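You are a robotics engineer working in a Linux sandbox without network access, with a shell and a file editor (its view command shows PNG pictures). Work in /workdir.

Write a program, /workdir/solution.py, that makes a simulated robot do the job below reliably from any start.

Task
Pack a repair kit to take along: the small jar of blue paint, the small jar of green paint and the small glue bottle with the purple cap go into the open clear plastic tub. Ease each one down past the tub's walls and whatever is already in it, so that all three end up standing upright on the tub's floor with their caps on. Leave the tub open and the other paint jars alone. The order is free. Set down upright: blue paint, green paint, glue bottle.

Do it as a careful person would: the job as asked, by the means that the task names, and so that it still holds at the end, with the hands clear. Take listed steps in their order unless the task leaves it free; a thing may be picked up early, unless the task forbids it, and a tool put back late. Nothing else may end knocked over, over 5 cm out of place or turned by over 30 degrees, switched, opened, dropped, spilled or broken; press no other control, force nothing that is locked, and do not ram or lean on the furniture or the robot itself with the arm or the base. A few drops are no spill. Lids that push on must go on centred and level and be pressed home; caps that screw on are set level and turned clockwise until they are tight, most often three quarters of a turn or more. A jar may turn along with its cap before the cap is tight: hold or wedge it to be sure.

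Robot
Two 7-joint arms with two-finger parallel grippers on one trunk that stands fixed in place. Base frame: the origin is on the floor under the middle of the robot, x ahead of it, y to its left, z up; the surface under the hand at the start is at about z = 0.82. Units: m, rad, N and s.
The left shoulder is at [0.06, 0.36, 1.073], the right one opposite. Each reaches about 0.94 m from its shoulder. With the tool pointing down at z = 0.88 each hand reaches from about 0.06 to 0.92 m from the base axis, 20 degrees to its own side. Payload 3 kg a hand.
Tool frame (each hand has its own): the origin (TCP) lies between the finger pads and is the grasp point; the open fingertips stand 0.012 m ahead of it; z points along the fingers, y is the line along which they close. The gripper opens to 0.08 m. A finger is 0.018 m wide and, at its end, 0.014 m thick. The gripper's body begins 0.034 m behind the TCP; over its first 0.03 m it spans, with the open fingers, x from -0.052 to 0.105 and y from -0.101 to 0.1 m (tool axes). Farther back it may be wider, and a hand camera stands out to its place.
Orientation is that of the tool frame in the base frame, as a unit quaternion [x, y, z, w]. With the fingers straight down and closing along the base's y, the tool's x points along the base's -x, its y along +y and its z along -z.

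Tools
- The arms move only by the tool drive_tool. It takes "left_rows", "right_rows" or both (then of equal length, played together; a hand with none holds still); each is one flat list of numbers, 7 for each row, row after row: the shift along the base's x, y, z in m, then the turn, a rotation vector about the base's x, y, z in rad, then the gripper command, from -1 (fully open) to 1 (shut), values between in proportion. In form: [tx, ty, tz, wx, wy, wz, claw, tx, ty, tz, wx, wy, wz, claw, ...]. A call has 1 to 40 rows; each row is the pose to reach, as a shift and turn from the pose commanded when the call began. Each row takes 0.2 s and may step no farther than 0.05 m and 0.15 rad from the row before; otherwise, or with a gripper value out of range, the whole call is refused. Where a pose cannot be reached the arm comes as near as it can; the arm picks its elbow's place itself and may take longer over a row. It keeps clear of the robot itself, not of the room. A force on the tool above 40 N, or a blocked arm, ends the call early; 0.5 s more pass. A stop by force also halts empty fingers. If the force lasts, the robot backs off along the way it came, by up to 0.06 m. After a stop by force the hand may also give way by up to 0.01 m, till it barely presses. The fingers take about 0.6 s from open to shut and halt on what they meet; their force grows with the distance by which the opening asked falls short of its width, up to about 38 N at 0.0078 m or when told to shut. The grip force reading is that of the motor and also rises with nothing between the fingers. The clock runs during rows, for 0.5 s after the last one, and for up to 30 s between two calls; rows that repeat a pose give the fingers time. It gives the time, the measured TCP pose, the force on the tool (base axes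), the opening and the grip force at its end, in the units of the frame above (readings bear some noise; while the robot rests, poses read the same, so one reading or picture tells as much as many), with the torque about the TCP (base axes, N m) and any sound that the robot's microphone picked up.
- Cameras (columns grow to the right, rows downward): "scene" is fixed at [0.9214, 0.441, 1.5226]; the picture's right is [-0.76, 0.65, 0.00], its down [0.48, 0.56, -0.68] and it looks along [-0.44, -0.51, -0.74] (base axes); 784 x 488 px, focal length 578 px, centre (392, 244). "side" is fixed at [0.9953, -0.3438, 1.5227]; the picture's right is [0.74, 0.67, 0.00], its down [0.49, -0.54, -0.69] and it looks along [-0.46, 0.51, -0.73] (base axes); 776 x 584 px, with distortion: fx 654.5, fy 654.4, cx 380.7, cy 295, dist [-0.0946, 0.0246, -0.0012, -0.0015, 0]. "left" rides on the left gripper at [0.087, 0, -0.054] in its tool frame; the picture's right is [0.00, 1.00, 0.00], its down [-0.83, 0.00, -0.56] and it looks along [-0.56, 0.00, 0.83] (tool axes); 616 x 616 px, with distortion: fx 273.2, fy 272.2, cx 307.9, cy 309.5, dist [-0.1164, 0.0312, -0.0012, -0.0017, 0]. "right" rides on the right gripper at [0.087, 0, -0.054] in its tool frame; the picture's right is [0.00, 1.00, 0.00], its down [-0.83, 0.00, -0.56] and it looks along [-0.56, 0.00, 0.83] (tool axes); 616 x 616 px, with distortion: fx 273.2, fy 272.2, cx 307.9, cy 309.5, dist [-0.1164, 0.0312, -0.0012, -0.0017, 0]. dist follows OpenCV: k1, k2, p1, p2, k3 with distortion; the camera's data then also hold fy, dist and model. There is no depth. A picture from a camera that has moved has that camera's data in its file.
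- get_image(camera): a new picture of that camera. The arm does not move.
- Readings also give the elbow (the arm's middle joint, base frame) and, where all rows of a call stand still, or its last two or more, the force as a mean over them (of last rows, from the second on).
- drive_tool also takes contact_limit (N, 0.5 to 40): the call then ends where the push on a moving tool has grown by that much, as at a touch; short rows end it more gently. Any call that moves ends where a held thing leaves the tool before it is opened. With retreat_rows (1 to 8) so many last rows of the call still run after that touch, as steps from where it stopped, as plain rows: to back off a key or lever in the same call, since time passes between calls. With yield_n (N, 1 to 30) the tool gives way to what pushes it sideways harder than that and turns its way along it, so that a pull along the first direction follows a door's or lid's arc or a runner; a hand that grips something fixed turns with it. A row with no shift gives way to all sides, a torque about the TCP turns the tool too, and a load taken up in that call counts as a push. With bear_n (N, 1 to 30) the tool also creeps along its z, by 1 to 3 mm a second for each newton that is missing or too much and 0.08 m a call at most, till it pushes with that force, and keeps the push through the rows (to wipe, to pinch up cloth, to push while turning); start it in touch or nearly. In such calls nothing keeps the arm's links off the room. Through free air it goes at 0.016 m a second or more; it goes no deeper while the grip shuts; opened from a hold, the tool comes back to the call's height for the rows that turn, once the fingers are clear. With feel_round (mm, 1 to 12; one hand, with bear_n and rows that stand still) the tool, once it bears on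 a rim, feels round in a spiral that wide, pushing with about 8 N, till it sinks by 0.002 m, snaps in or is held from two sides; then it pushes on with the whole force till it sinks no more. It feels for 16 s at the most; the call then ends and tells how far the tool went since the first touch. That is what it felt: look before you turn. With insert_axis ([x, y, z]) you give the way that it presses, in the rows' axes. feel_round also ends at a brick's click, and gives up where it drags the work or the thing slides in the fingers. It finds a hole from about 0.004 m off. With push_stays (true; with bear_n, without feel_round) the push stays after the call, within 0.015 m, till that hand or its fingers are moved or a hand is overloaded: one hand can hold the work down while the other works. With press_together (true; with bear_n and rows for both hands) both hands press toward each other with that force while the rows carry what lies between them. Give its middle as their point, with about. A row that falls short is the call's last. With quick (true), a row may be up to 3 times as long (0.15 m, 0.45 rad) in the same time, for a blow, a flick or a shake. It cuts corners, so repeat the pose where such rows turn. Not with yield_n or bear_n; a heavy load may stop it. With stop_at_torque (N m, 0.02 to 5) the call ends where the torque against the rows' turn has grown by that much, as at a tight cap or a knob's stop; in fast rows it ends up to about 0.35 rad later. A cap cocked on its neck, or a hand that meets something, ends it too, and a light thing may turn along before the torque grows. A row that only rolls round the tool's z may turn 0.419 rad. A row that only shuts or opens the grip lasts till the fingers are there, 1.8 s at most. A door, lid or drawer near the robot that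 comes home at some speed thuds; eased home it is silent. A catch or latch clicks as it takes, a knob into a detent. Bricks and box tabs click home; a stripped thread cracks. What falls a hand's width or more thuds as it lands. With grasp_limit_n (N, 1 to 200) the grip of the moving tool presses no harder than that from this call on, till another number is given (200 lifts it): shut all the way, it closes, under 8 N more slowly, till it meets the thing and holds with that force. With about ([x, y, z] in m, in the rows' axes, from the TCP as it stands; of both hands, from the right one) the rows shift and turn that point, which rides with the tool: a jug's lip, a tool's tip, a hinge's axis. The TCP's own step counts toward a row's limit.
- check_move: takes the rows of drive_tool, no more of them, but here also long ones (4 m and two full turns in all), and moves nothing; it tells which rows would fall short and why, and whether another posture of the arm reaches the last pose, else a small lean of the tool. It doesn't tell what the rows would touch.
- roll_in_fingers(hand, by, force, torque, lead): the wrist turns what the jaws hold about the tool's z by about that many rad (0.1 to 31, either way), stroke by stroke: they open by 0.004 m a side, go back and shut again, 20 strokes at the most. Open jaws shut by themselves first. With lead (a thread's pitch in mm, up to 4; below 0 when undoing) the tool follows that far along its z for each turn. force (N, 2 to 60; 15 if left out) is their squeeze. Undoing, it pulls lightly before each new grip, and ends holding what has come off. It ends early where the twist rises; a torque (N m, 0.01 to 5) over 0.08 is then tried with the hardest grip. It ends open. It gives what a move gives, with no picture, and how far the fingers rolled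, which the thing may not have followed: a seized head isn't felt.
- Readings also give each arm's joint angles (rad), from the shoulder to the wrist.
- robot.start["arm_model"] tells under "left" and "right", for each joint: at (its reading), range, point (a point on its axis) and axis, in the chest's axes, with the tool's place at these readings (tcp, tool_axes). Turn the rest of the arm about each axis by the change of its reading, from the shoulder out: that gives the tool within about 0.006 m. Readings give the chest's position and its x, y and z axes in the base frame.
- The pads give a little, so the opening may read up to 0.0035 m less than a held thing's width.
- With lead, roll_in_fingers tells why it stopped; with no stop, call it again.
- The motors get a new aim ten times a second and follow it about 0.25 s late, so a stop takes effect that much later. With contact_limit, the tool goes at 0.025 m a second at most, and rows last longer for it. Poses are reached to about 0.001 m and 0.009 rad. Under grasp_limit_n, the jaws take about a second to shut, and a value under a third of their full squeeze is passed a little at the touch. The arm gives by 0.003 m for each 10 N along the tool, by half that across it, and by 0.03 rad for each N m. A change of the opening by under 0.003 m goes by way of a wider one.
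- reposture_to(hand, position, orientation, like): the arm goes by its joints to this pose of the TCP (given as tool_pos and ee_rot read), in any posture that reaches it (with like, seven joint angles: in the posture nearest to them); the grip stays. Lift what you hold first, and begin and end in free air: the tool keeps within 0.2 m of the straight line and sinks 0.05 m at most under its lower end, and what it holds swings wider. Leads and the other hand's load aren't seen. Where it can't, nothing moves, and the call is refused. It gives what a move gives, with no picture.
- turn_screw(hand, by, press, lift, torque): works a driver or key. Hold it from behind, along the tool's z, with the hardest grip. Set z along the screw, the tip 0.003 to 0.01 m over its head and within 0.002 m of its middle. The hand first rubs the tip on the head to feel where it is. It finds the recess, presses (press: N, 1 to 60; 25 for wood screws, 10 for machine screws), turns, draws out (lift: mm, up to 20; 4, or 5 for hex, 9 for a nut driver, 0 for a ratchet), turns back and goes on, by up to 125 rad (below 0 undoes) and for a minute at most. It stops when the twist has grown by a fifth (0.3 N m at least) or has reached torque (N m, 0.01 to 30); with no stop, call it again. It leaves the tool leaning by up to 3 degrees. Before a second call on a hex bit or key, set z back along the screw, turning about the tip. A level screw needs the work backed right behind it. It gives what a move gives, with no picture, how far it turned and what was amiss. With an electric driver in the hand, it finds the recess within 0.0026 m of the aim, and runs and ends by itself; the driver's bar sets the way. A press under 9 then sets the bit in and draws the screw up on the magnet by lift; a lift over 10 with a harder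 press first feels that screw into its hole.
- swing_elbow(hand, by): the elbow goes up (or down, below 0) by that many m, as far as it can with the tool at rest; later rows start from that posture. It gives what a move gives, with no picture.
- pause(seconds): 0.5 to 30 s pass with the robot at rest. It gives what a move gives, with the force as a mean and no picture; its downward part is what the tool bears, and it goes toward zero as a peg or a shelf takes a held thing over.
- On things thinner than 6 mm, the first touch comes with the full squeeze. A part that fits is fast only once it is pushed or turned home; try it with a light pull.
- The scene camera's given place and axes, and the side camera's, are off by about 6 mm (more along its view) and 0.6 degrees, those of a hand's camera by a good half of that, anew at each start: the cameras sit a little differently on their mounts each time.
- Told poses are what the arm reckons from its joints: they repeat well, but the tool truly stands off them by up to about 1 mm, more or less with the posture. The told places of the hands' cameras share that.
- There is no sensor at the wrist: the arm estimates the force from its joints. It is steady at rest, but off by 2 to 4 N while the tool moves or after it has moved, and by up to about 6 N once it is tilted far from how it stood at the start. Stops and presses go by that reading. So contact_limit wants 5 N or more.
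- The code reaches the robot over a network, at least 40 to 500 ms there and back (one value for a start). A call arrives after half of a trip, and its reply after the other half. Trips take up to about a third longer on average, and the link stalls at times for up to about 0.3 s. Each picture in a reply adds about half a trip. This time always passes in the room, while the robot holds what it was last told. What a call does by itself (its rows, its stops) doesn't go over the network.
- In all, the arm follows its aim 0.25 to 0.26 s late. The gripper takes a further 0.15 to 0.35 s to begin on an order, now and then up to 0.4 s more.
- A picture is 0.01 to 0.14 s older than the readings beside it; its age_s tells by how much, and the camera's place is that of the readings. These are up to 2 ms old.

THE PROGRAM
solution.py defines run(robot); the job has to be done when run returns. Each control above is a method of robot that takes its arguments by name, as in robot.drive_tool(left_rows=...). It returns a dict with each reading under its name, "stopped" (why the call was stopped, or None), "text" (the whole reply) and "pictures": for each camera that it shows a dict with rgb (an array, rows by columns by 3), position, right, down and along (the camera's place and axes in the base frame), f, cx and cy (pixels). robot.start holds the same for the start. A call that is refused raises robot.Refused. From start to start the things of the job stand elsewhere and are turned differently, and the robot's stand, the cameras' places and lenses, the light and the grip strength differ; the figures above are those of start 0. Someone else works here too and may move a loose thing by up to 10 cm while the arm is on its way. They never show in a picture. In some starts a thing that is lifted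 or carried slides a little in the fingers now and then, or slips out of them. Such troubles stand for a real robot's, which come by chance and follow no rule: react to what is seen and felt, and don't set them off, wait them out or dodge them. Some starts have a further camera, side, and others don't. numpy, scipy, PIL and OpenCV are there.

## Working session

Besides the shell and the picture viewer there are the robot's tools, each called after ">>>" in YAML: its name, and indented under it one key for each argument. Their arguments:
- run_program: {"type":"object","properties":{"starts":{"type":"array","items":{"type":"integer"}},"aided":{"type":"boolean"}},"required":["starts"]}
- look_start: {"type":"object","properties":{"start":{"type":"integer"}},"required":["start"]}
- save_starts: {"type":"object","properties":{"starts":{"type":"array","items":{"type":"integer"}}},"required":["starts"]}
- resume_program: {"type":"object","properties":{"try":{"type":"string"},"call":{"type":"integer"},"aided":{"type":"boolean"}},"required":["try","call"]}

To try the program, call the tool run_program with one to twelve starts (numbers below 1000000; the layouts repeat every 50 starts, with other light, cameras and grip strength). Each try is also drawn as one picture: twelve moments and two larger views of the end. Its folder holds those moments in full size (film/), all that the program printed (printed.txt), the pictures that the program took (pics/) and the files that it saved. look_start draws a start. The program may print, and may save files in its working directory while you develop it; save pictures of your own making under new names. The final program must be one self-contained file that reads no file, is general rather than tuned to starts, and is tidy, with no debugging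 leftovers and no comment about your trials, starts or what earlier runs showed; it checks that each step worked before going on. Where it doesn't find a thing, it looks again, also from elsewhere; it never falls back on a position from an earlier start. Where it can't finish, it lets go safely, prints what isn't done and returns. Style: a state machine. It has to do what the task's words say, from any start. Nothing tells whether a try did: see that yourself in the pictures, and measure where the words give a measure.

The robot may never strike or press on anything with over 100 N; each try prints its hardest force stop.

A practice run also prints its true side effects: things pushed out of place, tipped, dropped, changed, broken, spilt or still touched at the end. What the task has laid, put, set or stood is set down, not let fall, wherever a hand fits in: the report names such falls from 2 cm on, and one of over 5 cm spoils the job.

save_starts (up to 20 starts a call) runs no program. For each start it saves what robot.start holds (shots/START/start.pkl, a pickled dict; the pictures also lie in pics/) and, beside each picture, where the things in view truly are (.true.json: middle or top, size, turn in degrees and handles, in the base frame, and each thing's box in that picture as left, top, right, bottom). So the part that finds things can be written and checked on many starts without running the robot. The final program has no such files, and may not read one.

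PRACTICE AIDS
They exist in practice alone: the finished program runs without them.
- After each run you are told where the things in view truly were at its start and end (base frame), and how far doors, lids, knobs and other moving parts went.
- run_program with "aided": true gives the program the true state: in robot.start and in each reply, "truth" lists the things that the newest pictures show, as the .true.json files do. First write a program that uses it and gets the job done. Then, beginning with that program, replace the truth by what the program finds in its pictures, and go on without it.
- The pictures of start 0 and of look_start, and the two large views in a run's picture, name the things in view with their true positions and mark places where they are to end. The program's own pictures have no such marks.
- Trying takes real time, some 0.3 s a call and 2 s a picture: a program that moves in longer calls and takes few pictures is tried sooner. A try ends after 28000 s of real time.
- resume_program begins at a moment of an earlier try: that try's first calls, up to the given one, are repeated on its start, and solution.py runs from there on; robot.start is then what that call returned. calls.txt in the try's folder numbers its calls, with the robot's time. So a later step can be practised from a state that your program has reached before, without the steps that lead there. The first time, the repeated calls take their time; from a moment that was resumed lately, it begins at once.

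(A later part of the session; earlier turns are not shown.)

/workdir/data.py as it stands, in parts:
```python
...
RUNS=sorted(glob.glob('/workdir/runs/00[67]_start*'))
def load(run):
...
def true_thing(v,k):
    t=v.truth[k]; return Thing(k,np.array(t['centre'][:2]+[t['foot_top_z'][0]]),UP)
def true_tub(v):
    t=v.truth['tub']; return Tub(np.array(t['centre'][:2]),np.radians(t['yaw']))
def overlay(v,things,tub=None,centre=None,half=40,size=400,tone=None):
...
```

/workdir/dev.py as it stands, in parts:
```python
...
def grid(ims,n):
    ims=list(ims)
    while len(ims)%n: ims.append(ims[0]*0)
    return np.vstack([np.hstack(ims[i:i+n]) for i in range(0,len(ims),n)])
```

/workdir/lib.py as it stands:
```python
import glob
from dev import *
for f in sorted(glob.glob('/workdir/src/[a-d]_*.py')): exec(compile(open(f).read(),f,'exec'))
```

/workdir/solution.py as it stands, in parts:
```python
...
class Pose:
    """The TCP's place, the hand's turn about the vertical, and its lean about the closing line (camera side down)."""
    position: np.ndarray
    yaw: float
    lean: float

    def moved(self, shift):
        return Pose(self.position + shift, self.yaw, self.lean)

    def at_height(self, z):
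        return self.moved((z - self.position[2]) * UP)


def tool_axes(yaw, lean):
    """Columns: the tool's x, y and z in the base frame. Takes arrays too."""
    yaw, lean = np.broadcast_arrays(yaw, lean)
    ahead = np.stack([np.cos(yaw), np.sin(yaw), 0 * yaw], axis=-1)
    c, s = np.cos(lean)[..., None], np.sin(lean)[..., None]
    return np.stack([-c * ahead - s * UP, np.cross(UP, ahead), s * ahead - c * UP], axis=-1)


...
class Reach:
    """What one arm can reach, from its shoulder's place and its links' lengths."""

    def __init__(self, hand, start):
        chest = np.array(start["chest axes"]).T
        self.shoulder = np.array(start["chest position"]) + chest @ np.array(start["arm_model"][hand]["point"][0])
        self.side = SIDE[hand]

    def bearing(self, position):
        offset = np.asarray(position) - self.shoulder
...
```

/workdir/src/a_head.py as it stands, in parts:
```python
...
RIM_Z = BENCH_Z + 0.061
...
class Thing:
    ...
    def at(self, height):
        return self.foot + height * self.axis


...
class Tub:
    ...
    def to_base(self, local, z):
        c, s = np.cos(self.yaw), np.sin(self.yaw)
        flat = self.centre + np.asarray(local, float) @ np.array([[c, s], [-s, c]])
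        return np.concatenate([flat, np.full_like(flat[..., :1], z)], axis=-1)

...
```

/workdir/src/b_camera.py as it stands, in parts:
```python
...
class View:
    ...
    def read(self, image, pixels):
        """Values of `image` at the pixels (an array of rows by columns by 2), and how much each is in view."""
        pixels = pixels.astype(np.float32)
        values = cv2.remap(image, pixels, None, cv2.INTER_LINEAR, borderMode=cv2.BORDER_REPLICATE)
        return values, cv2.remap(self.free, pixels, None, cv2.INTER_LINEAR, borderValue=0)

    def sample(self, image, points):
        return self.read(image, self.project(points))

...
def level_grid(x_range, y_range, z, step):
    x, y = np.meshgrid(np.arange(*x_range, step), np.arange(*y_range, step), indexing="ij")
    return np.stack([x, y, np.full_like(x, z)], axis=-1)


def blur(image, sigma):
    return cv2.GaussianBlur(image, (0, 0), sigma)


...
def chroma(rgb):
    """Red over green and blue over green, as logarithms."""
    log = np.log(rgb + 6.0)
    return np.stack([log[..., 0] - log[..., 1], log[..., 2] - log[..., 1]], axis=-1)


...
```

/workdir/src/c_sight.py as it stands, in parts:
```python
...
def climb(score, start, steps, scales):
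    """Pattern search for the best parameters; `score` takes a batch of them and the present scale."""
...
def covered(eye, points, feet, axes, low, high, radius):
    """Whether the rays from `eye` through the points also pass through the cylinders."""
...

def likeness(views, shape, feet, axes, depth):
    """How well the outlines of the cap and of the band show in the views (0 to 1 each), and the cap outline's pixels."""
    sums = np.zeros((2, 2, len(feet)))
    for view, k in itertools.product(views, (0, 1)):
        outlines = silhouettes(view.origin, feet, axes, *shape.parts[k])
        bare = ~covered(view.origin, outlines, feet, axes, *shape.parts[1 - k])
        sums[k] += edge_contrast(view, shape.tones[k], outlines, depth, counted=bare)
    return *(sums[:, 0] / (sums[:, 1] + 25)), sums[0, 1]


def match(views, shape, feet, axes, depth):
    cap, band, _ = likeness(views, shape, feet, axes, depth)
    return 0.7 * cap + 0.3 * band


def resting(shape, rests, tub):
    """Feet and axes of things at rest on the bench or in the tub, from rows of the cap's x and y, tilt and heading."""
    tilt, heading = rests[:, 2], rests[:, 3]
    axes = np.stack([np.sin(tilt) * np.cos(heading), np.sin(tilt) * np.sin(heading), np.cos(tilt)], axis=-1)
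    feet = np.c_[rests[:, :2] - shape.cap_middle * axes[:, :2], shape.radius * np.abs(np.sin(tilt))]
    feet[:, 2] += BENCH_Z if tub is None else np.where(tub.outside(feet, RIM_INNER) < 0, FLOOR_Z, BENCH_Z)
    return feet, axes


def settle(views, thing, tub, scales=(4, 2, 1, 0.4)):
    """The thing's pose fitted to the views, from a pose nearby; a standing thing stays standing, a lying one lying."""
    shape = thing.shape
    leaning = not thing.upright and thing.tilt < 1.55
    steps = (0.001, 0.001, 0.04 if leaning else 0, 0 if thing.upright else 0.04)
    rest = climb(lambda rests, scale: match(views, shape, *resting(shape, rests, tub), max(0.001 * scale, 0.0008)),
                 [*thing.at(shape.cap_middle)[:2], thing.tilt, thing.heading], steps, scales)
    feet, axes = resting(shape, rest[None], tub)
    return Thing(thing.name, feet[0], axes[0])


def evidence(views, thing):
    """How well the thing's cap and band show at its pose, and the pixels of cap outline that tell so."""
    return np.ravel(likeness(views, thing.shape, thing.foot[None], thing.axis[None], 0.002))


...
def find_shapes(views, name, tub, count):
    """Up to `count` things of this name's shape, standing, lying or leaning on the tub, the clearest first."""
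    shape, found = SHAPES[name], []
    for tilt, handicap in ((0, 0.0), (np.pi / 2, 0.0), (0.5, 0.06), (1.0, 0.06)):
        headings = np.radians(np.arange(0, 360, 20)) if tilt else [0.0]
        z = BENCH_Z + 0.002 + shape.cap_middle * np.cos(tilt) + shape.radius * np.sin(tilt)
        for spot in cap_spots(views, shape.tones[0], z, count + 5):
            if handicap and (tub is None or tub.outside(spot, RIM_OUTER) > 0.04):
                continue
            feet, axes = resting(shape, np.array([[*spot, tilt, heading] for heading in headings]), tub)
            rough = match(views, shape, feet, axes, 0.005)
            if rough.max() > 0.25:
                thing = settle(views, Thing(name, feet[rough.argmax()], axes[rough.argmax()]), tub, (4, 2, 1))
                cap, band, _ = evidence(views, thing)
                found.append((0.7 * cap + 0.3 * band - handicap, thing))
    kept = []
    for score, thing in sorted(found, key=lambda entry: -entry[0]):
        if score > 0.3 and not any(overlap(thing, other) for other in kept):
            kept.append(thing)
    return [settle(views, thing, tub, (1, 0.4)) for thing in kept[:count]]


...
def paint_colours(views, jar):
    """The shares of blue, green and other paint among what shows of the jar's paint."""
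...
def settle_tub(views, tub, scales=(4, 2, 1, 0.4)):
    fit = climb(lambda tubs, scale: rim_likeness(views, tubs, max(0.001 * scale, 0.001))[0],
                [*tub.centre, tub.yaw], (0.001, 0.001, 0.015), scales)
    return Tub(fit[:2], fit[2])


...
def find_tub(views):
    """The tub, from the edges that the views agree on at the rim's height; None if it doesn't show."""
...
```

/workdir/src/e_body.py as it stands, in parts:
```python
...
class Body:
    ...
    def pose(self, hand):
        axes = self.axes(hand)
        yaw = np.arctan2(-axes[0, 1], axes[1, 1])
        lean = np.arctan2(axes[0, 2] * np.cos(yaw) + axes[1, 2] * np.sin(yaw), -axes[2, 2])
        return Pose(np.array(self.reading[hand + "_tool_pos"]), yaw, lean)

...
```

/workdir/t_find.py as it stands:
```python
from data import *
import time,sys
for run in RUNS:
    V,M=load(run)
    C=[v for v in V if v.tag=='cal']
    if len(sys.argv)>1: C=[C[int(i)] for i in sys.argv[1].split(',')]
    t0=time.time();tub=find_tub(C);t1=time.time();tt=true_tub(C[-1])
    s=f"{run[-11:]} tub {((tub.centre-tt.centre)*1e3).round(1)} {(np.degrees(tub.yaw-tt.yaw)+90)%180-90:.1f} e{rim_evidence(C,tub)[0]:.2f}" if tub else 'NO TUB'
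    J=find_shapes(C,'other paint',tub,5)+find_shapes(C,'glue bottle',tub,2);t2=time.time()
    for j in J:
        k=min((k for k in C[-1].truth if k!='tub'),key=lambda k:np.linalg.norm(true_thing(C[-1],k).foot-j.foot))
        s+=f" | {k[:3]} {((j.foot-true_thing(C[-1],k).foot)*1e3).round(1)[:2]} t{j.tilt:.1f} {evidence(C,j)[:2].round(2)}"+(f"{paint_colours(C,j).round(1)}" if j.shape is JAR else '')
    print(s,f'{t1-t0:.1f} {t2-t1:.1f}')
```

```bash
cd /workdir && cat > t_ov.py <<'EOF'
from data import *
E=pickle.load(open('E.pkl','rb'))
ims=[]
for key,n in(('after paint',3),('tub over',4),('tub lifted',1)):
    a=np.array(E[key]); a=a[np.argsort(-np.hypot(a[:,0],a[:,1]))][:n]
    for r in a:
        V,M=load(RUNS[int(r[-2])]); v=V[int(r[-1])]
        if 'tub' in key:
            tt=true_tub(v);t=settle_tub([v],tt);print(r.round(1))
            ims.append(overlay(v,[],t,t.to_base([0,0],RIM_Z),190,460))
        else:
            th=true_thing(v,v.tag.split(' ',1)[1]);print(r.round(1),v.wood)
            ims.append(overlay(v,[th],None,th.at(.04),110,460,tone='dark' if len(ims)==1 else None))
cv2.imwrite('v/a.png',grid(ims,4))
EOF
python3 t_ov.py
```

```text
[-10.2  -0.3   0.2   0.5  93.2   6.   25. ] (array([ 0.1222, -0.2485], dtype=float32), 185.73291015625)
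[-7.9  0.4  0.2  0.5 84.3  7.  25. ] (array([ 0.1521, -0.3177], dtype=float32), 151.443359375)
[-5.7 -0.8  0.2  0.5 87.9 12.  25. ] (array([ 0.1978, -0.3227], dtype=float32), 137.646484375)
[ -4.1  -3.8  -0.3   0.9 753.6   7.   30. ]
[  0.4   5.4   0.7   1.  784.9   1.   22. ]
[ -4.8  -1.6  -0.    1.2 809.1   4.   14. ]
[ -2.   -2.3  -0.5   0.9 586.3   5.   30. ]
[ -6.3  -9.3  -6.1   0.4 221.3  13.   21. ]
```

View /workdir/v/a.png

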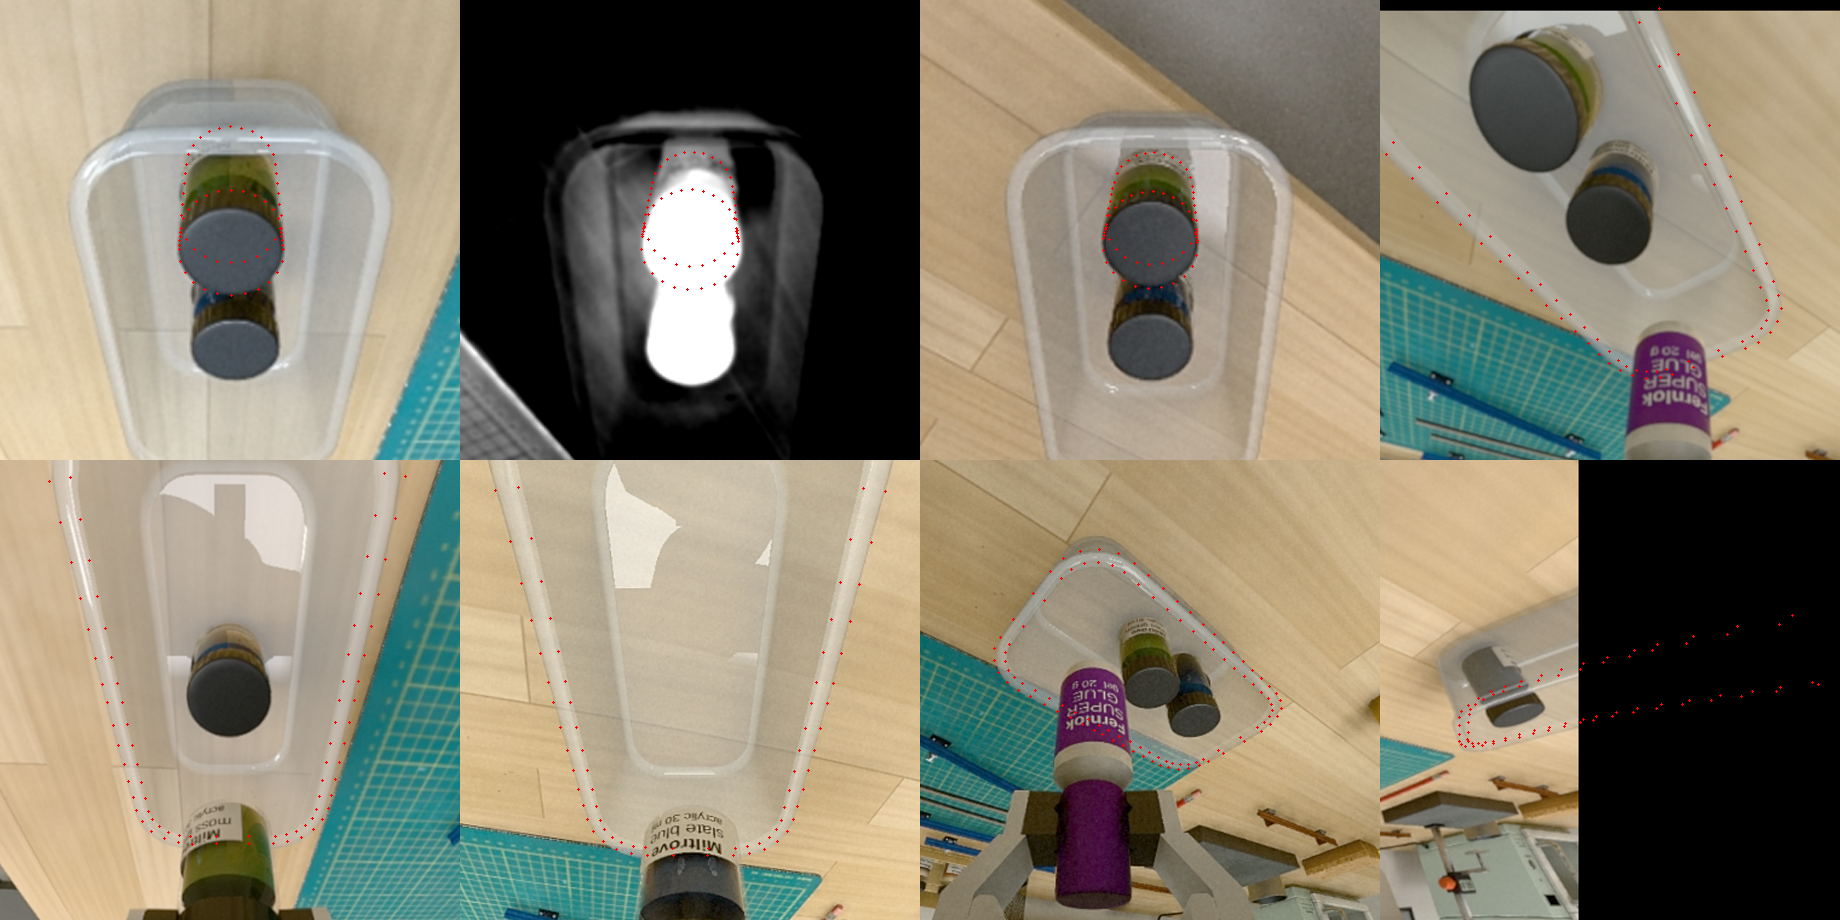

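```bash
cd /workdir
grep -h -A1 " down " runs/007_start{1,2,3,4,7}/log.txt | cut -c1-170 | grep -v '^--' | head -32; grep -h "over\|lifted" runs/007_start{9,1,12}/log.txt | cut -c1-110; python3 -c "
import pickle;s=pickle.load(open('shots/0/start.pkl','rb'));print(s['arm_model']['left']);print(s.keys())"
```

```text
34.1    down blue paint held [  0.3   0.6 -27. ] 0 gap 0.0307 44.9 stop None []
34.1    force [-1.4, 1.1, 3.3] err [-0.1 -0.2 -0.5]
60.6    down green paint held [  1.4   0.4 -27.4] 1 gap 0.0303 44.3 stop stopped in row 9 (right hand): the force on the tool changed by as much as was asked; the command
60.6    force [-0.3, 1.5, 2.5] err [ 0.1 -0.1 -0. ]
83.9    down glue bottle held [ -0.3  -1.  -28.1] 0 gap 0.0196 44.6 stop None []
83.9    force [0.4, 2.0, 4.0] err [ 0.1 -0.4 -0.4]
37.4    down blue paint held [  0.8  -0.2 -27.6] 0 gap 0.0308 25.9 stop None []
37.4    force [0.4, -0.3, 2.1] err [ 0.2 -0.8  0.1]
65.5    down green paint held [  0.5   0.1 -26.5] 0 gap 0.0308 25.6 stop None []
65.5    force [-0.7, 0.1, 4.4] err [ 0.6  0.3 -1. ]
91.1    down glue bottle held [  1.    0.5 -27.8] 0 gap 0.0198 25.9 stop None []
91.1    force [-0.8, 0.6, 4.1] err [-0.2  0.7 -0.5]
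35.6    down blue paint held [ -0.5   0.7 -27.1] 0 gap 0.0311 21.9 stop None []
35.6    force [-0.8, 1.8, 1.7] err [ 0.1 -0.2 -0.4]
62.3    down green paint held [ -0.5  -0.8 -27.7] 0 gap 0.0308 20.7 stop None []
62.3    force [-0.4, -0.2, 3.5] err [0.5 0.8 0.2]
90.3    down glue bottle held [ -0.7  -0.4 -29.1] 0 gap 0.02 22.1 stop None []
90.3    force [-1.0, 0.1, 4.3] err [ 0.1 -0.1  0.6]
37.5    down blue paint held [  0.3  -1.  -27.6] 0 gap 0.0307 28.7 stop None []
37.5    force [-1.4, -0.3, 3.3] err [-0.3  0.   0.1]
66.8    down green paint held [ -0.5   0.  -28. ] 0 gap 0.0306 28.8 stop stopped in row 10 (right hand): the force on the tool changed by as much as was asked; the comman
66.8    force [2.1, 0.0, 1.5] err [0.1 0.2 0.5]
91.8    down glue bottle held [ -0.3  -0.7 -27.3] 0 gap 0.0197 28.9 stop stopped in row 10 (right hand): the force on the tool changed by as much as was asked; the comman
91.8    force [-1.0, 0.1, 3.1] err [ 0.7  0.5 -0.2]
40.5    down blue paint held [ -0.2   0.3 -26.8] 0 gap 0.031 31.8 stop None []
40.5    force [-1.7, 0.9, 1.6] err [ 0.1 -1.  -0.7]
70.2    down green paint held [  0.4   0.1 -28.1] 0 gap 0.0302 31.4 stop stopped in row 9 (right hand): the force on the tool changed by as much as was asked; the command
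70.2    force [-0.3, -1.8, -0.7] err [-0.4 -0.1  0.6]
95.8    down glue bottle held [  0.3   0.5 -27.7] 0 gap 0.0198 31.8 stop None []
95.8    force [-1.4, -2.3, 0.9] err [-0.2  0.2 -0.8]
34.1    lifted blue paint held [ -0.6  -0.1 -27.8] 1 gap 0.0306 33.2 stop None []
37.0    over blue paint held [ -0.9   0.7 -27.1] 0 gap 0.0306 32.8 stop None []
66.3    lifted green paint held [  0.6   1.3 -26.9] 0 gap 0.0309 32.7 stop None []
69.9    over green paint held [  1.4   0.6 -27.3] 0 gap 0.0309 32.7 stop None []
94.6    lifted glue bottle held [  0.9   2.1 -49.6] 1 gap 0.0194 34.2 stop None []
98.9    over glue bottle held [  1.6   2.1 -49.4] 1 gap 0.0194 34.1 stop None []
26.9    lifted blue paint held [  0.2   0.  -27.5] 1 gap 0.0307 44.4 stop None []
29.1    over blue paint held [  0.2   0.2 -26.9] 0 gap 0.0307 44.0 stop None []
52.9    lifted green paint held [  1.4  -0.2 -27.7] 1 gap 0.0303 44.8 stop None []
55.8    over green paint held [  1.1   0.4 -27.4] 0 gap 0.0303 44.3 stop None []
75.3    lifted glue bottle held [ -0.5  -0.6 -27.8] 0 gap 0.0196 45.3 stop None []
78.8    over glue bottle held [  0.   -1.1 -27.7] 0 gap 0.0196 45.2 stop None []
31.9    lifted blue paint held [  0.4  -0.3 -28.3] 0 gap 0.0306 22.5 stop None []
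35.3    over blue paint held [ -0.2  -0.2 -28.1] 0 gap 0.0306 22.4 stop None []
63.0    lifted green paint held [  0.    0.4 -27.1] 0 gap 0.0306 22.9 stop None []
66.4    over green paint held [  0.5   0.2 -27.6] 0 gap 0.0306 23.1 stop None []
90.2    lifted glue bottle held [  1.1   0.7 -28.1] 0 gap 0.0201 22.6 stop None []
94.0    over glue bottle held [  0.3   0.4 -28.1] 0 gap 0.0201 23.2 stop None []
{'at': [0.15935, -0.34523, 0.14155, 2.3932, 0.05393, 1.09101, 0.26738], 'range': [[-2.86234, 2.86234], [-1.72788, 1.72788], [-2.86234, 2.86234], [0.10472, 3.03687], [-2.86234, 2.86234], [-0.57596, 3.12414], [-3.64774, 2.07694]], 'point': [[0.06, 0.36, 0.0], [0.06, 0.36, 0.0], [-0.0456, 0.377, 0.2974], [0.0285, 0.3533, 0.325], [0.3925, 0.2488, 0.2209], [0.3925, 0.2488, 0.2209], [0.4773, 0.2255, 0.1139]], 'axis': [[0.0, 0.0, -1.0], [0.1587, 0.9873, 0.0], [0.3341, -0.0537, -0.941], [0.2882, 0.9564, 0.0477], [-0.8555, 0.2347, 0.4615], [0.2646, 0.9644, -0.0001], [-0.0001, 0.0001, 1.0]], 'slides': [False, False, False, False, False, False, False], 'tcp': [0.4773, 0.2255, 0.0139], 'tool_axes': [[-1.0, 0.0005, -0.0001], [0.0005, 1.0, -0.0001], [0.0001, -0.0001, -1.0]]}
dict_keys(['stopped', 'text', 'clock', 'left_tool_pos', 'left_ee_rot', 'left_contact_force', 'left_moment', 'left_finger_gap', 'left_grip_force', 'left_joint angles', 'left_elbow', 'right_tool_pos', 'right_ee_rot', 'right_contact_force', 'right_moment', 'right_finger_gap', 'right_grip_force', 'right_joint angles', 'right_elbow', 'chest position', 'chest axes', 'pictures', 'arm_model'])
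```

```bash
cd /workdir && mkdir -p old && cp -r src old/src_v1 && cat > src/a_head.py <<'EOF'
"""Pack the blue paint, the green paint and the glue bottle upright into the clear tub.

The hand cameras are calibrated on the bench's grain, and the things and the tub are found by fitting their outlines.
A state machine then moves one thing at a time, and looks or feels after each step whether it worked.
"""
import itertools
from dataclasses import dataclass, replace
from enum import Enum, auto
from functools import cached_property

import cv2
import numpy as np
from scipy.optimize import least_squares
from scipy.spatial.transform import Rotation

UP = np.array([0.0, 0.0, 1.0])
HANDS = ("left", "right")
SIDE = {"left": 1.0, "right": -1.0}

BENCH_Z = 0.82
BENCH_AREA = ((0.50, 1.04), (-0.55, 0.60))      # the part of the bench that is searched

RIM_Z = BENCH_Z + 0.061
FLOOR_Z = BENCH_Z + 0.004
RIM_OUTER = (0.0805, 0.0447, 0.024)             # half length, half width, corner radius
RIM_INNER = (0.075, 0.0392, 0.018)
FLAT_FLOOR = (0.067, 0.031, 0.012)
WALL_TAPER = 0.07


@dataclass(frozen=True)
class Shape:
    """A round thing with a cap; heights count from its foot."""
    radius: float
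    shoulder: float
    cap_radius: float
    cap_middle: float
    height: float
    grip_at: float
    parts: tuple        # the cap and the body's coloured band as they show: from, to, radius
    tones: tuple        # how these two look


JAR = Shape(radius=0.017, shoulder=0.039, cap_radius=0.016, cap_middle=0.0475, height=0.053, grip_at=0.048,
            parts=((0.042, 0.0525, 0.0156), (0.002, 0.035, 0.016)), tones=("dark", "not wood"))
BOTTLE = Shape(radius=0.0135, shoulder=0.053, cap_radius=0.010, cap_middle=0.072, height=0.088, grip_at=0.066,
               parts=((0.056, 0.0877, 0.0098), (0.007, 0.045, 0.0135)), tones=("purple", "purple"))
BLUE, GREEN, GLUE, OTHER = "blue paint", "green paint", "glue bottle", "other paint"
KIT = (BLUE, GREEN, GLUE)


@dataclass(frozen=True, eq=False)
class Thing:
    name: str
    foot: np.ndarray
    axis: np.ndarray

    @property
    def shape(self):
        return BOTTLE if self.name == GLUE else JAR

    @property
    def tilt(self):
        return float(np.arccos(np.clip(self.axis[2], -1, 1)))

    @property
    def heading(self):
        return float(np.arctan2(self.axis[1], self.axis[0]))

    @property
    def upright(self):
        return self.tilt < 0.15

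    @property
    def middle(self):
        return self.at(self.shape.height / 2)

    def at(self, height):
        return self.foot + height * self.axis


@dataclass(frozen=True, eq=False)
class Tub:
    centre: np.ndarray
    yaw: float

    def to_local(self, points):
        c, s = np.cos(self.yaw), np.sin(self.yaw)
        return (np.asarray(points)[..., :2] - self.centre) @ np.array([[c, -s], [s, c]])

    def to_base(self, local, z):
        c, s = np.cos(self.yaw), np.sin(self.yaw)
        flat = self.centre + np.asarray(local, float) @ np.array([[c, s], [-s, c]])
        return np.concatenate([flat, np.full_like(flat[..., :1], z)], axis=-1)

    def outside(self, points, outline):
        """Signed level distance from one of the tub's rounded outlines."""
        over = np.abs(self.to_local(points)) - (np.array(outline[:2]) - outline[2])
        return corner_distance(over[..., 0], over[..., 1]) - outline[2]

    def holds(self, thing):
        return self.outside(thing.middle, RIM_INNER) < 0

    def offset_from(self, other):
        turn = abs(np.sin(self.yaw - other.yaw))
        return np.linalg.norm(self.centre - other.centre) + 0.05 * turn


def corner_distance(a, b):
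    """Signed distance from the region where both a and b are negative."""
    return np.hypot(np.maximum(a, 0), np.maximum(b, 0)) + np.minimum(np.maximum(a, b), 0)


def direction(tilt, heading):
    return np.stack([np.sin(tilt) * np.cos(heading), np.sin(tilt) * np.sin(heading), np.cos(tilt)], axis=-1)
EOF
python3 - <<'EOF'
s=open('src/c_sight.py').read()
s=s.replace('''def likeness(views, shape, feet, axes, depth):
    """How well the outlines of the cap and of the band show in the views (0 to 1 each), and the cap outline's pixels."""
''','''def likeness(views, shape, feet, axes, depth, others=()):
    """How well the outlines of the cap and of the band show in the views (0 to 1 each), and the cap outline's pixels."""
''')
s=s.replace('''*shape.parts[1 - k])
''','''*shape.parts[1 - k])
        for other in others:
            low, high, radius = 0.0, other.shape.height + 0.001, other.shape.radius + 0.001
            bare &= ~covered(view.origin, outlines, other.foot[None], other.axis[None], low, high, radius)
''')
s=s.replace('''def match(views, shape, feet, axes, depth):
    cap, band, _ = likeness(views, shape, feet, axes, depth)
''','''def match(views, shape, feet, axes, depth, others=()):
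    cap, band, _ = likeness(views, shape, feet, axes, depth, others)
''')
s=s.replace('''    tilt, heading = rests[:, 2], rests[:, 3]
    axes = np.stack([np.sin(tilt) * np.cos(heading), np.sin(tilt) * np.sin(heading), np.cos(tilt)], axis=-1)
    feet = np.c_[rests[:, :2] - shape.cap_middle * axes[:, :2], shape.radius * np.abs(np.sin(tilt))]
''','''    axes = direction(rests[:, 2], rests[:, 3])
    rise = shape.radius * np.abs(np.sin(rests[:, 2])) + shape.height * np.maximum(-axes[:, 2], 0)
    feet = np.c_[rests[:, :2] - shape.cap_middle * axes[:, :2], rise]
''')
s=s.replace('def settle(views, thing, tub, scales=(4, 2, 1, 0.4)):','def settle(views, thing, tub, others=(), scales=(4, 2, 1, 0.4)):')
s=s.replace('''    rest = climb(lambda rests, scale: match(views, shape, *resting(shape, rests, tub), max(0.001 * scale, 0.0008)),
''','''    rest = climb(lambda rests, scale: match(views, shape, *resting(shape, rests, tub), 0.001 * max(scale, 0.8), others),
''')
s=s.replace('def evidence(views, thing):','def evidence(views, thing, others=()):').replace('thing.axis[None], 0.002))','thing.axis[None], 0.002, others))')
s=s.replace('tub, (4, 2, 1))','tub, (), (4, 2, 1))')
s=s.replace('return [settle(views, thing, tub, (1, 0.4)) for thing in kept[:count]]','return [settle(views, thing, tub, [t for t in kept if t is not thing], (2, 1, 0.4)) for thing in kept[:count]]')
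s=s.replace('if score > 0.3 and','if score > 0.36 and')
s+='''

def name_jars(views, jars, known):
    """The jars under their names: by their paint, or where that is hidden, by what was known to stand there."""
    shares = np.array([paint_colours(views, jar) for jar in jars]).reshape(-1, 3)
    for k, jar in enumerate(jars):
        for thing in known:
            if thing.shape is JAR and np.linalg.norm(thing.middle - jar.middle) < 0.008:
                shares[k, (BLUE, GREEN, OTHER).index(thing.name)] += 0.5
    names = [OTHER] * len(jars)
    for column, name in enumerate((BLUE, GREEN)):
        lead = 2 * shares[:, column] - shares.sum(axis=1)
        if len(jars) and lead.max() > 0.25:
            names[lead.argmax()] = name
    return [replace(jar, name=name) for jar, name in zip(jars, names)]


def find_things(views, tub, known=()):
    return name_jars(views, find_shapes(views, OTHER, tub, 4), known) + find_shapes(views, GLUE, tub, 1)


class BenchMap:
    """Where the bench is bare, and where other clutter lies on it."""
    STEP = 0.005

    def __init__(self, views, tub, things):
        self.grid = level_grid(*BENCH_AREA, BENCH_Z, self.STEP)
        bare = flat = np.zeros(self.grid.shape[:2], bool)
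        for view in views:
            values, seen = view.sample(blur(view.rgb, 1.2), self.grid)
            hue = chroma(values) - view.wood[0]
            wood = (np.linalg.norm(hue, axis=-1) < 0.15) & (values[..., 1] > 0.5 * view.wood[1]) & (seen > 0.99)
            mat = (hue[..., 0] < -0.55) & (np.abs(hue[..., 1] - 0.3) < 0.25) & (seen > 0.99)
            bare, flat = bare | wood, flat | wood | mat
        flat = flat | ~np.logical_or.accumulate(bare, axis=0) | (tub.outside(self.grid, RIM_OUTER) < 0.02)
        for thing, share in itertools.product(things, (0.2, 0.8)):
            flat |= np.linalg.norm((self.grid - thing.at(share * thing.shape.height))[..., :2], axis=-1) < 0.036
        self.openness, self.clear = (self.STEP * cv2.distanceTransform(cv2.medianBlur(np.uint8(mask), 3), cv2.DIST_L2, 5)
                                     for mask in (np.pad(bare[1:-1, 1:-1], 1), flat))

    def look_up(self, table, points):
        cells = np.rint((points[..., :2] - self.grid[0, 0, :2]) / self.STEP).astype(int)
        cells = np.clip(cells, 0, np.array(table.shape) - 1)
        return table[cells[..., 0], cells[..., 1]]
'''
open('src/c_sight.py','w').write(s)
EOF
cat > src/d_plan.py <<'EOF'


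# ---------------------------------------------------------------- hand geometry and planning

PAD_AHEAD = 0.0035
PAD_HALF = 0.0085
WRIST_REACH = 0.707
CLUTTER_HEIGHT = 0.02
DETOUR_COST = 15.0
YAWS = np.radians(np.arange(0, 360, 10))
LEANS = np.radians([0, 10, -10, 18, -18, 25, -25])
STEEP_LEANS = np.radians([-50, -45, -40, -30, -15, 0, 10, 20, 27, 33, 40])
SLOTS = [(-0.042, 0.0), (0.0, 0.0), (0.042, 0.0)]
SPARE_SLOTS = [(along, across) for along in np.linspace(-0.048, 0.048, 9) for across in (-0.004, 0.004)]


@dataclass(frozen=True, eq=False)
class Pose:
    """The TCP's place, the hand's turn about the vertical, and its lean about the closing line (camera side down)."""
    position: np.ndarray
    yaw: float
    lean: float

    @property
    def axes(self):
        return tool_axes(self.yaw, self.lean)

    def moved(self, shift):
        return replace(self, position=self.position + shift)

    def at_height(self, z):
        return self.moved((z - self.position[2]) * UP)


def tool_axes(yaw, lean):
    """Columns: the tool's x, y and z in the base frame. Takes arrays too."""
    yaw, lean = np.broadcast_arrays(yaw, lean)
    ahead = np.stack([np.cos(yaw), np.sin(yaw), 0 * yaw], axis=-1)
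    c, s = np.cos(lean)[..., None], np.sin(lean)[..., None]
    return np.stack([-c * ahead - s * UP, np.cross(UP, ahead), s * ahead - c * UP], axis=-1)


def finger_points(gap):
    """Points on the outside of the fingers, in the tool frame."""
    points = [(x, side * gap / 2, 0.012) for x in (-0.009, 0.009) for side in (-1, 1)]
    for z in (0.012, 0.004, -0.005, -0.008, -0.011, -0.014, -0.018, -0.023, -0.03):
        thick = np.interp(-z, [0.005, 0.023], [0.0145, 0.0264])
        points += [(x, side * (gap / 2 + thick), z) for x in (-0.0095, 0, 0.0095) for side in (-1, 1)]
    return np.array(points)


PALM_POINTS = np.array(
    [(side * x, y, z) for x, z in ((0.019, -0.034), (0.025, -0.045), (0.033, -0.09))
     for y in np.linspace(-0.102, 0.102, 21) for side in (-1, 1)]
    + [(x, y, z) for x, z in ((-0.053, -0.045), (-0.035, -0.045), (0.07, -0.056), (0.09, -0.047), (0.106, -0.062))
       for y in np.linspace(-0.017, 0.017, 3)])


def in_base(points, tcp, axes):
    return tcp[..., None, :] + points @ np.swapaxes(axes, -1, -2)


def room_beside(points, thing):
    """How far each point is from the thing, when it comes down from above."""
    shape = thing.shape
    if thing.upright:
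        parts = [(0.0, shape.radius, shape.shoulder), (0.0, shape.cap_radius, shape.height)]
    else:
        parts = [(h, shape.radius, shape.radius) for h in np.linspace(0.007, shape.height - 0.007, 5)]
    return np.min([corner_distance(np.linalg.norm((points - thing.at(h))[..., :2], axis=-1) - radius,
                                   points[..., 2] - thing.at(h)[2] - top) for h, radius, top in parts], axis=0)


@dataclass(frozen=True, eq=False)
class Scene:
    """What is known to stand on the bench."""
    tub: Tub
    things: tuple
    bench: BenchMap

    def without(self, thing):
        return replace(self, things=tuple(other for other in self.things if other is not thing))

    def plus(self, thing):
        return replace(self, things=(*self.things, thing))

    def named(self, name):
        return next((thing for thing in self.things if thing.name == name), None)

    def room_at(self, points):
        """How far each point is from the tub's walls, the things and the clutter, when it comes down from above."""
        z = points[..., 2]
        inward = -self.tub.outside(points, RIM_INNER) - WALL_TAPER * np.maximum(RIM_Z - z, 0)
        walls = corner_distance(np.maximum(inward, self.tub.outside(points, RIM_OUTER)), z - RIM_Z)
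        clutter = corner_distance(self.bench.look_up(self.bench.clear, points), z - BENCH_Z - CLUTTER_HEIGHT)
        return np.min([walls, clutter, *(room_beside(points, thing) for thing in self.things)], axis=0)

    def room_for(self, thing):
        """The gap that the thing would keep to everything else."""
        ring = thing.shape.radius * direction(np.full(24, np.pi / 2), np.linspace(0, 2 * np.pi, 24, endpoint=False))
        outline = np.concatenate([thing.at(h) + ring for h in np.linspace(0, thing.shape.height, 4)])
        outline[:, 2] = BENCH_Z + 0.02
        if self.tub.holds(thing):
            return min(self.room_at(outline).min(), 0.002 - self.tub.outside(outline, FLAT_FLOOR).max())
        return min(self.room_at(outline).min(), self.bench.look_up(self.bench.openness, outline).min())

    def top_along(self, start, end):
        """The height of the tallest thing near the level line between two points."""
        line = np.linspace(start, end, 30)
        tops = [max(thing.at(thing.shape.height)[2], thing.foot[2] + thing.shape.radius) for thing in self.things
                if np.linalg.norm((line - thing.middle)[:, :2], axis=-1).min() < 0.06]
        if self.tub.outside(line, RIM_OUTER).min() < 0.05:
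            tops.append(RIM_Z)
        return max([BENCH_Z + CLUTTER_HEIGHT, *tops])


class Reach:
    """What one arm can reach, from its shoulder's place and its links' lengths."""

    def __init__(self, hand, start):
        chest = np.array(start["chest axes"]).T
        self.shoulder = np.array(start["chest position"]) + chest @ np.array(start["arm_model"][hand]["point"][0])
        self.idle_turn = -SIDE[hand] * np.pi / 4

    def unwound(self, position, yaw):
        """The yaw, by whole turns brought within the wrist's travel."""
        offset = position - self.shoulder
        middle = np.arctan2(offset[1], offset[0]) + self.idle_turn
        return middle + wrapped(yaw - middle)

    def wrist(self, position, axes):
        """The wrist's middle, and the hand's turn counted from the arm's own direction."""
        flange = position - 0.207 * axes[..., 2]
        x, y = (((flange - self.shoulder) * axes[..., k]).sum(axis=-1, keepdims=True) for k in (0, 1))
        return flange - 0.088 * (x * axes[..., 0] + y * axes[..., 1]) / np.hypot(x, y), np.arctan2(-y, -x)[..., 0]

    def strain(self, position, axes):
        """A cost of the pose and of the way up from it: infinite out of reach, and growing near the limits."""
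        (low, turn), (high, _) = self.wrist(position, axes), self.wrist(position + 0.1 * UP, axes)
        stretch = np.maximum(*(np.linalg.norm(wrist - self.shoulder, axis=-1) for wrist in (low, high)))
        twist = wrapped(turn - self.idle_turn)
        cost = (np.maximum(stretch - 0.68, 0) / 0.02) ** 2 + 0.25 * (twist + self.idle_turn) ** 2
        possible = (stretch < WRIST_REACH) & (np.abs(twist) < np.radians(138)) & (low[..., 2] > BENCH_Z + 0.12)
        return np.where(possible, cost, np.inf)


def wrapped(angle):
    return (angle + np.pi) % (2 * np.pi) - np.pi


def tightness(room, least, ample):
    return np.where(room < least, np.inf, 4 * (np.maximum(ample - room, 0) / (ample - least)) ** 2)


def crowding(scene, thing, tcp, axes, gap):
    """A cost of hand poses about the thing for the room that they leave; infinite where the hand doesn't fit."""
    fingers, palm = in_base(finger_points(gap), tcp, axes), in_base(PALM_POINTS, tcp, axes)
    inside = scene.tub.holds(thing)
    room = scene.room_at(np.concatenate([fingers, palm], axis=-2)).min(axis=-1)
    fits = ((fingers[..., 2].min(axis=-1) > (FLOOR_Z if inside else BENCH_Z) + 0.002)
            & (palm[..., 2].min(axis=-1) > BENCH_Z + 0.006) & (room_beside(palm, thing).min(axis=-1) > 0.002))
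    return np.where(fits, tightness(room, 0.002, 0.007 if inside else 0.015), np.inf)


@dataclass(frozen=True, eq=False)
class Grasp:
    """One way to hold a thing."""
    cost: float
    hand: str
    pose: Pose
    height: float       # of the pads' middle along the thing
    width: float        # of the thing between the pads
    opening: float      # of the fingers on their way round it
    foot: np.ndarray    # of the thing, in the tool frame
    tilt: float         # of the thing toward the hand's yaw


def grasp_options(reaches, scene, thing):
    """The ways in which a hand can take the thing; `scene` holds everything else."""
    shape = thing.shape
    cap, body = (shape.grip_at, 2 * shape.cap_radius), (0.022, 2 * shape.radius)
    if thing.upright:
        holds = [(*cap, 0.0, 0.0)]
        sides, leans = [(YAWS + scene.tub.yaw, 0.0)], LEANS
    else:
        holds = [(*cap, 0.002, 0.0), (*body, 0.002, 2.0), (*cap, 0.006, 3.0), (*body, 0.006, 4.0)]
        sides = [(np.array([thing.heading]), thing.tilt), (np.array([thing.heading + np.pi]), -thing.tilt)]
        leans = STEEP_LEANS
    options = []
    for (height, width, rise, penalty), (yaws, tilt), spare in itertools.product(holds, sides, (0.02, 0.006)):
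        axes = tool_axes(yaws[None, :], leans[:, None])
        tcp = thing.at(height) + rise * UP - PAD_AHEAD * axes[..., 2]
        room_cost = crowding(scene, thing, tcp, axes, width + spare) + penalty + (1.5 if spare < 0.01 else 0.0)
        for hand, reach in reaches.items():
            cost = room_cost + reach.strain(tcp, axes)
            options += [Grasp(cost[i, j], hand, Pose(tcp[i, j], yaws[j], leans[i]), height, width, width + spare,
                              (thing.foot - tcp[i, j]) @ axes[i, j], tilt)
                        for i, j in enumerate(cost.argmin(axis=1)) if np.isfinite(cost[i, j])]
    best = {}
    for grasp in sorted(options, key=lambda option: option.cost):
        best.setdefault((grasp.hand, grasp.pose.lean, grasp.tilt, grasp.height), grasp)
    return list(best.values())


def later_grasps(shape):
    """The holds that a thing will allow once it has been stood up within reach."""
    return [Grasp(DETOUR_COST, hand, Pose(np.zeros(3), 0.0, lean), shape.grip_at, 2 * shape.cap_radius, 0.0,
                  PAD_AHEAD * UP - shape.grip_at * UP @ tool_axes(0.0, lean), 0.0) for hand in HANDS for lean in LEANS]


@dataclass(frozen=True, eq=False)
class Transfer:
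    """One pick and one place by one hand."""
    cost: float
    thing: Thing
    grasp: Grasp
    goal: Thing
    place: Pose

    @property
    def release_gap(self):
        return self.grasp.width + 0.005

    @property
    def slack(self):
        """How far the thing can slide down in the fingers and still be held."""
        return self.thing.shape.height - self.grasp.height + PAD_HALF


def transfers(reaches, scene, thing, grasps, goal):
    """For each grasp that allows it, the best way to set the thing down at the goal."""
    if scene.room_for(goal) < (0.003 if scene.tub.holds(goal) else 0.015):
        return []
    found = []
    for grasp in grasps:
        lean = grasp.pose.lean + grasp.tilt - np.sign(grasp.tilt) * goal.tilt
        yaws = YAWS + scene.tub.yaw if goal.upright else np.array([goal.heading + np.pi * (grasp.tilt < 0)])
        if abs(lean) > np.radians(66) or (scene.tub.holds(goal) and grasp.tilt):
            continue
        axes = tool_axes(yaws, lean)
        tcp = goal.foot - axes @ grasp.foot
        cost = reaches[grasp.hand].strain(tcp, axes)
        if np.isfinite(cost).any():
            cost = cost + crowding(scene, goal, tcp, axes, grasp.width + 0.005)
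            cost += grasp.cost + 5 * (lean ** 2 + grasp.pose.lean ** 2)
            if np.isfinite(cost.min()):
                found.append(Transfer(cost.min(), thing, grasp, goal, Pose(tcp[cost.argmin()], yaws[cost.argmin()], lean)))
    return found


def cheapest(options):
    return min((option.cost for option in options), default=np.inf)


def packing_transfers(reaches, scene, todo):
    """Ways to set the first thing into the tub, each with the cost of packing the rest after it added."""
    grasps = [grasp_options(reaches, scene.without(thing), thing) if thing.upright else [] for thing in todo]
    grasps[1:] = [own + later_grasps(thing.shape) for own, thing in zip(grasps[1:], todo[1:])]

    def ways(scene, k, slots, left_out):
        rest, found = scene.without(todo[k]), []
        for slot in slots:
            goal = Thing(todo[k].name, scene.tub.to_base(slot, FLOOR_Z), UP)
            options = transfers(reaches, rest, todo[k], grasps[k], goal)
            if options and k + 1 < len(todo):
                later = min(cheapest(ways(rest.plus(goal), k + 1, slots, left_out)), left_out)
                options = [replace(option, cost=option.cost + later) for option in options]
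            found += [option for option in options if np.isfinite(option.cost)]
        return found

    return (ways(scene, 0, SLOTS, np.inf) or (len(todo) < 3 and ways(scene, 0, SPARE_SLOTS, np.inf))
            or ways(scene, 0, SLOTS, 100.0))


def free_spots(scene, near, count):
    """Bare places on the bench, apart from each other: open ones near the given point and near the robot first."""
    cells = scene.bench.grid[::2, ::2].reshape(-1, 3)
    room = np.minimum(scene.bench.look_up(scene.bench.openness, cells), scene.room_at(cells + 0.02 * UP))
    cost = (np.linalg.norm((cells - near)[:, :2], axis=-1) + 0.5 * np.abs(cells[:, 1])
            + 3 * np.maximum(cells[:, 0] - 0.74, 0) + 5 * np.maximum(0.07 - room, 0))
    spots = []
    for k in np.argsort(cost):
        if len(spots) < count and room[k] > 0.04 and all(np.linalg.norm(cells[k] - spot) > 0.04 for spot in spots):
            spots.append(cells[k])
    return spots


def standing_transfers(reaches, scene, thing, grasps):
    """Ways to stand the thing on the bench where a hand can take it on from; `scene` holds everything else."""
    found = []
    for spot in free_spots(scene, thing.middle, 10):
        goal = Thing(thing.name, spot, UP)
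        options = transfers(reaches, scene, thing, grasps, goal)
        if options:
            onward = min(cheapest(packing_transfers(reaches, scene.plus(goal), [goal])), 2 * DETOUR_COST)
            onward += 10 * np.linalg.norm(spot - thing.foot)
            found += [replace(option, cost=option.cost + onward) for option in options]
    return found


def laying_transfers(reaches, scene, thing, grasps):
    """Ways to lay the thing on the bench so that it can be stood up from there; `scene` holds everything else."""
    found = []
    for spot, heading in itertools.product(free_spots(scene, thing.middle, 6), np.radians([90, 120, 240, 270])):
        axis = direction(np.pi / 2, heading)
        goal = Thing(thing.name, spot + thing.shape.radius * UP - thing.shape.height / 2 * axis, axis)
        options = transfers(reaches, scene, thing, grasps, goal)
        if options:
            stood = Thing(thing.name, spot, UP)
            onward = cheapest(transfers(reaches, scene, goal, grasp_options(reaches, scene, goal), stood))
            onward += 10 * np.linalg.norm(spot - thing.foot)
            found += [replace(option, cost=option.cost + onward) for option in options if np.isfinite(onward)]
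    return found


def next_transfers(reaches, scene, todo):
    """What can be done next toward packing the things, the best first."""
    def ranked(options, count=6):
        return sorted(options, key=lambda option: option.cost)[:count]

    for thing in todo:
        rest = scene.without(thing)
        if thing.upright:
            yield from ranked(packing_transfers(reaches, scene, [thing] + [t for t in todo if t is not thing]))
        grasps = grasp_options(reaches, rest, thing)
        yield from ranked(standing_transfers(reaches, rest, thing, grasps))
        if not thing.upright:
            yield from ranked(laying_transfers(reaches, rest, thing, grasps))


def viewpoint(reach, target, distance, yaw, lean):
    """A pose, turned about as given, from which the hand's camera looks nearly straight down on the target."""
    yaws, leans = yaw + YAWS, np.radians([0, 8, 16, 24])
    axes = tool_axes(yaws[None, :], leans[:, None])
    tcp = target - axes @ (np.array([0.087, 0.0, -0.054]) + distance * np.array([-0.276, 0.0, 0.961]))
    cost = reach.strain(tcp, axes) + wrapped(YAWS) ** 2 + 10 * leans[:, None] ** 2 + 3 * (leans[:, None] - lean) ** 2
    i, j = np.unravel_index(cost.argmin(), cost.shape)
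    return cost[i, j], Pose(tcp[i, j], yaws[j], leans[i])
EOF
cat > t_plan.py <<'EOF'
from data import *
import time,sys
def show(t): return f"{t.thing.name[:5]} {t.grasp.hand} c{t.cost:.1f} h{t.grasp.height} open{t.grasp.opening:.3f} pick{np.degrees([t.grasp.pose.yaw,t.grasp.pose.lean]).round()} place{np.degrees([t.place.yaw,t.place.lean]).round()} goal{t.goal.foot.round(3)} tilt{np.degrees(t.goal.tilt):.0f}"
if __name__=='__main__':
  ims=[]
  for run in RUNS:
    V,M=load(run); C=[v for v in V if v.tag=='cal']
    st=pickle.load(open('shots/%s/start.pkl'%run.split('start')[1],'rb')); reaches={h:Reach(h,st) for h in HANDS}
    tub=find_tub(C);th=find_things(C,tub);sc=Scene(tub,tuple(th),BenchMap(C,tub,th))
    t0=time.time();t=next(next_transfers(reaches,sc,[sc.named(k) for k in KIT]));print(run[-7:],show(t),round(time.time()-t0,1))
    ims.append(np.dstack([np.clip(sc.bench.openness*4000,0,255),(sc.bench.clear==0)*255,sc.bench.clear*0]).astype(np.uint8))
    pickle.dump((tub.centre,tub.yaw,[(t.name,t.foot,t.axis) for t in th],sc.bench.__dict__),open(run+'/scene.pkl','wb'))
  cv2.imwrite('v/a.png',cv2.resize(grid([np.pad(i,((2,2),(2,2),(0,0)),constant_values=128) for i in ims],4),None,fx=2,fy=2,interpolation=0))
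EOF
python3 t_plan.py
```

```text
Traceback (most recent call last):
  File "/workdir/t_plan.py", line 9, in <module>
    tub=find_tub(C);th=find_things(C,tub);sc=Scene(tub,tuple(th),BenchMap(C,tub,th))
                       ~~~~~~~~~~~^^^^^^^
  File "/workdir/src/c_sight.py", line 227, in find_things
    return name_jars(views, find_shapes(views, OTHER, tub, 4), known) + find_shapes(views, GLUE, tub, 1)
                            ~~~~~~~~~~~^^^^^^^^^^^^^^^^^^^^^^
  File "/workdir/src/c_sight.py", line 114, in find_shapes
    shape, found = SHAPES[name], []
                   ^^^^^^
NameError: name 'SHAPES' is not defined
```

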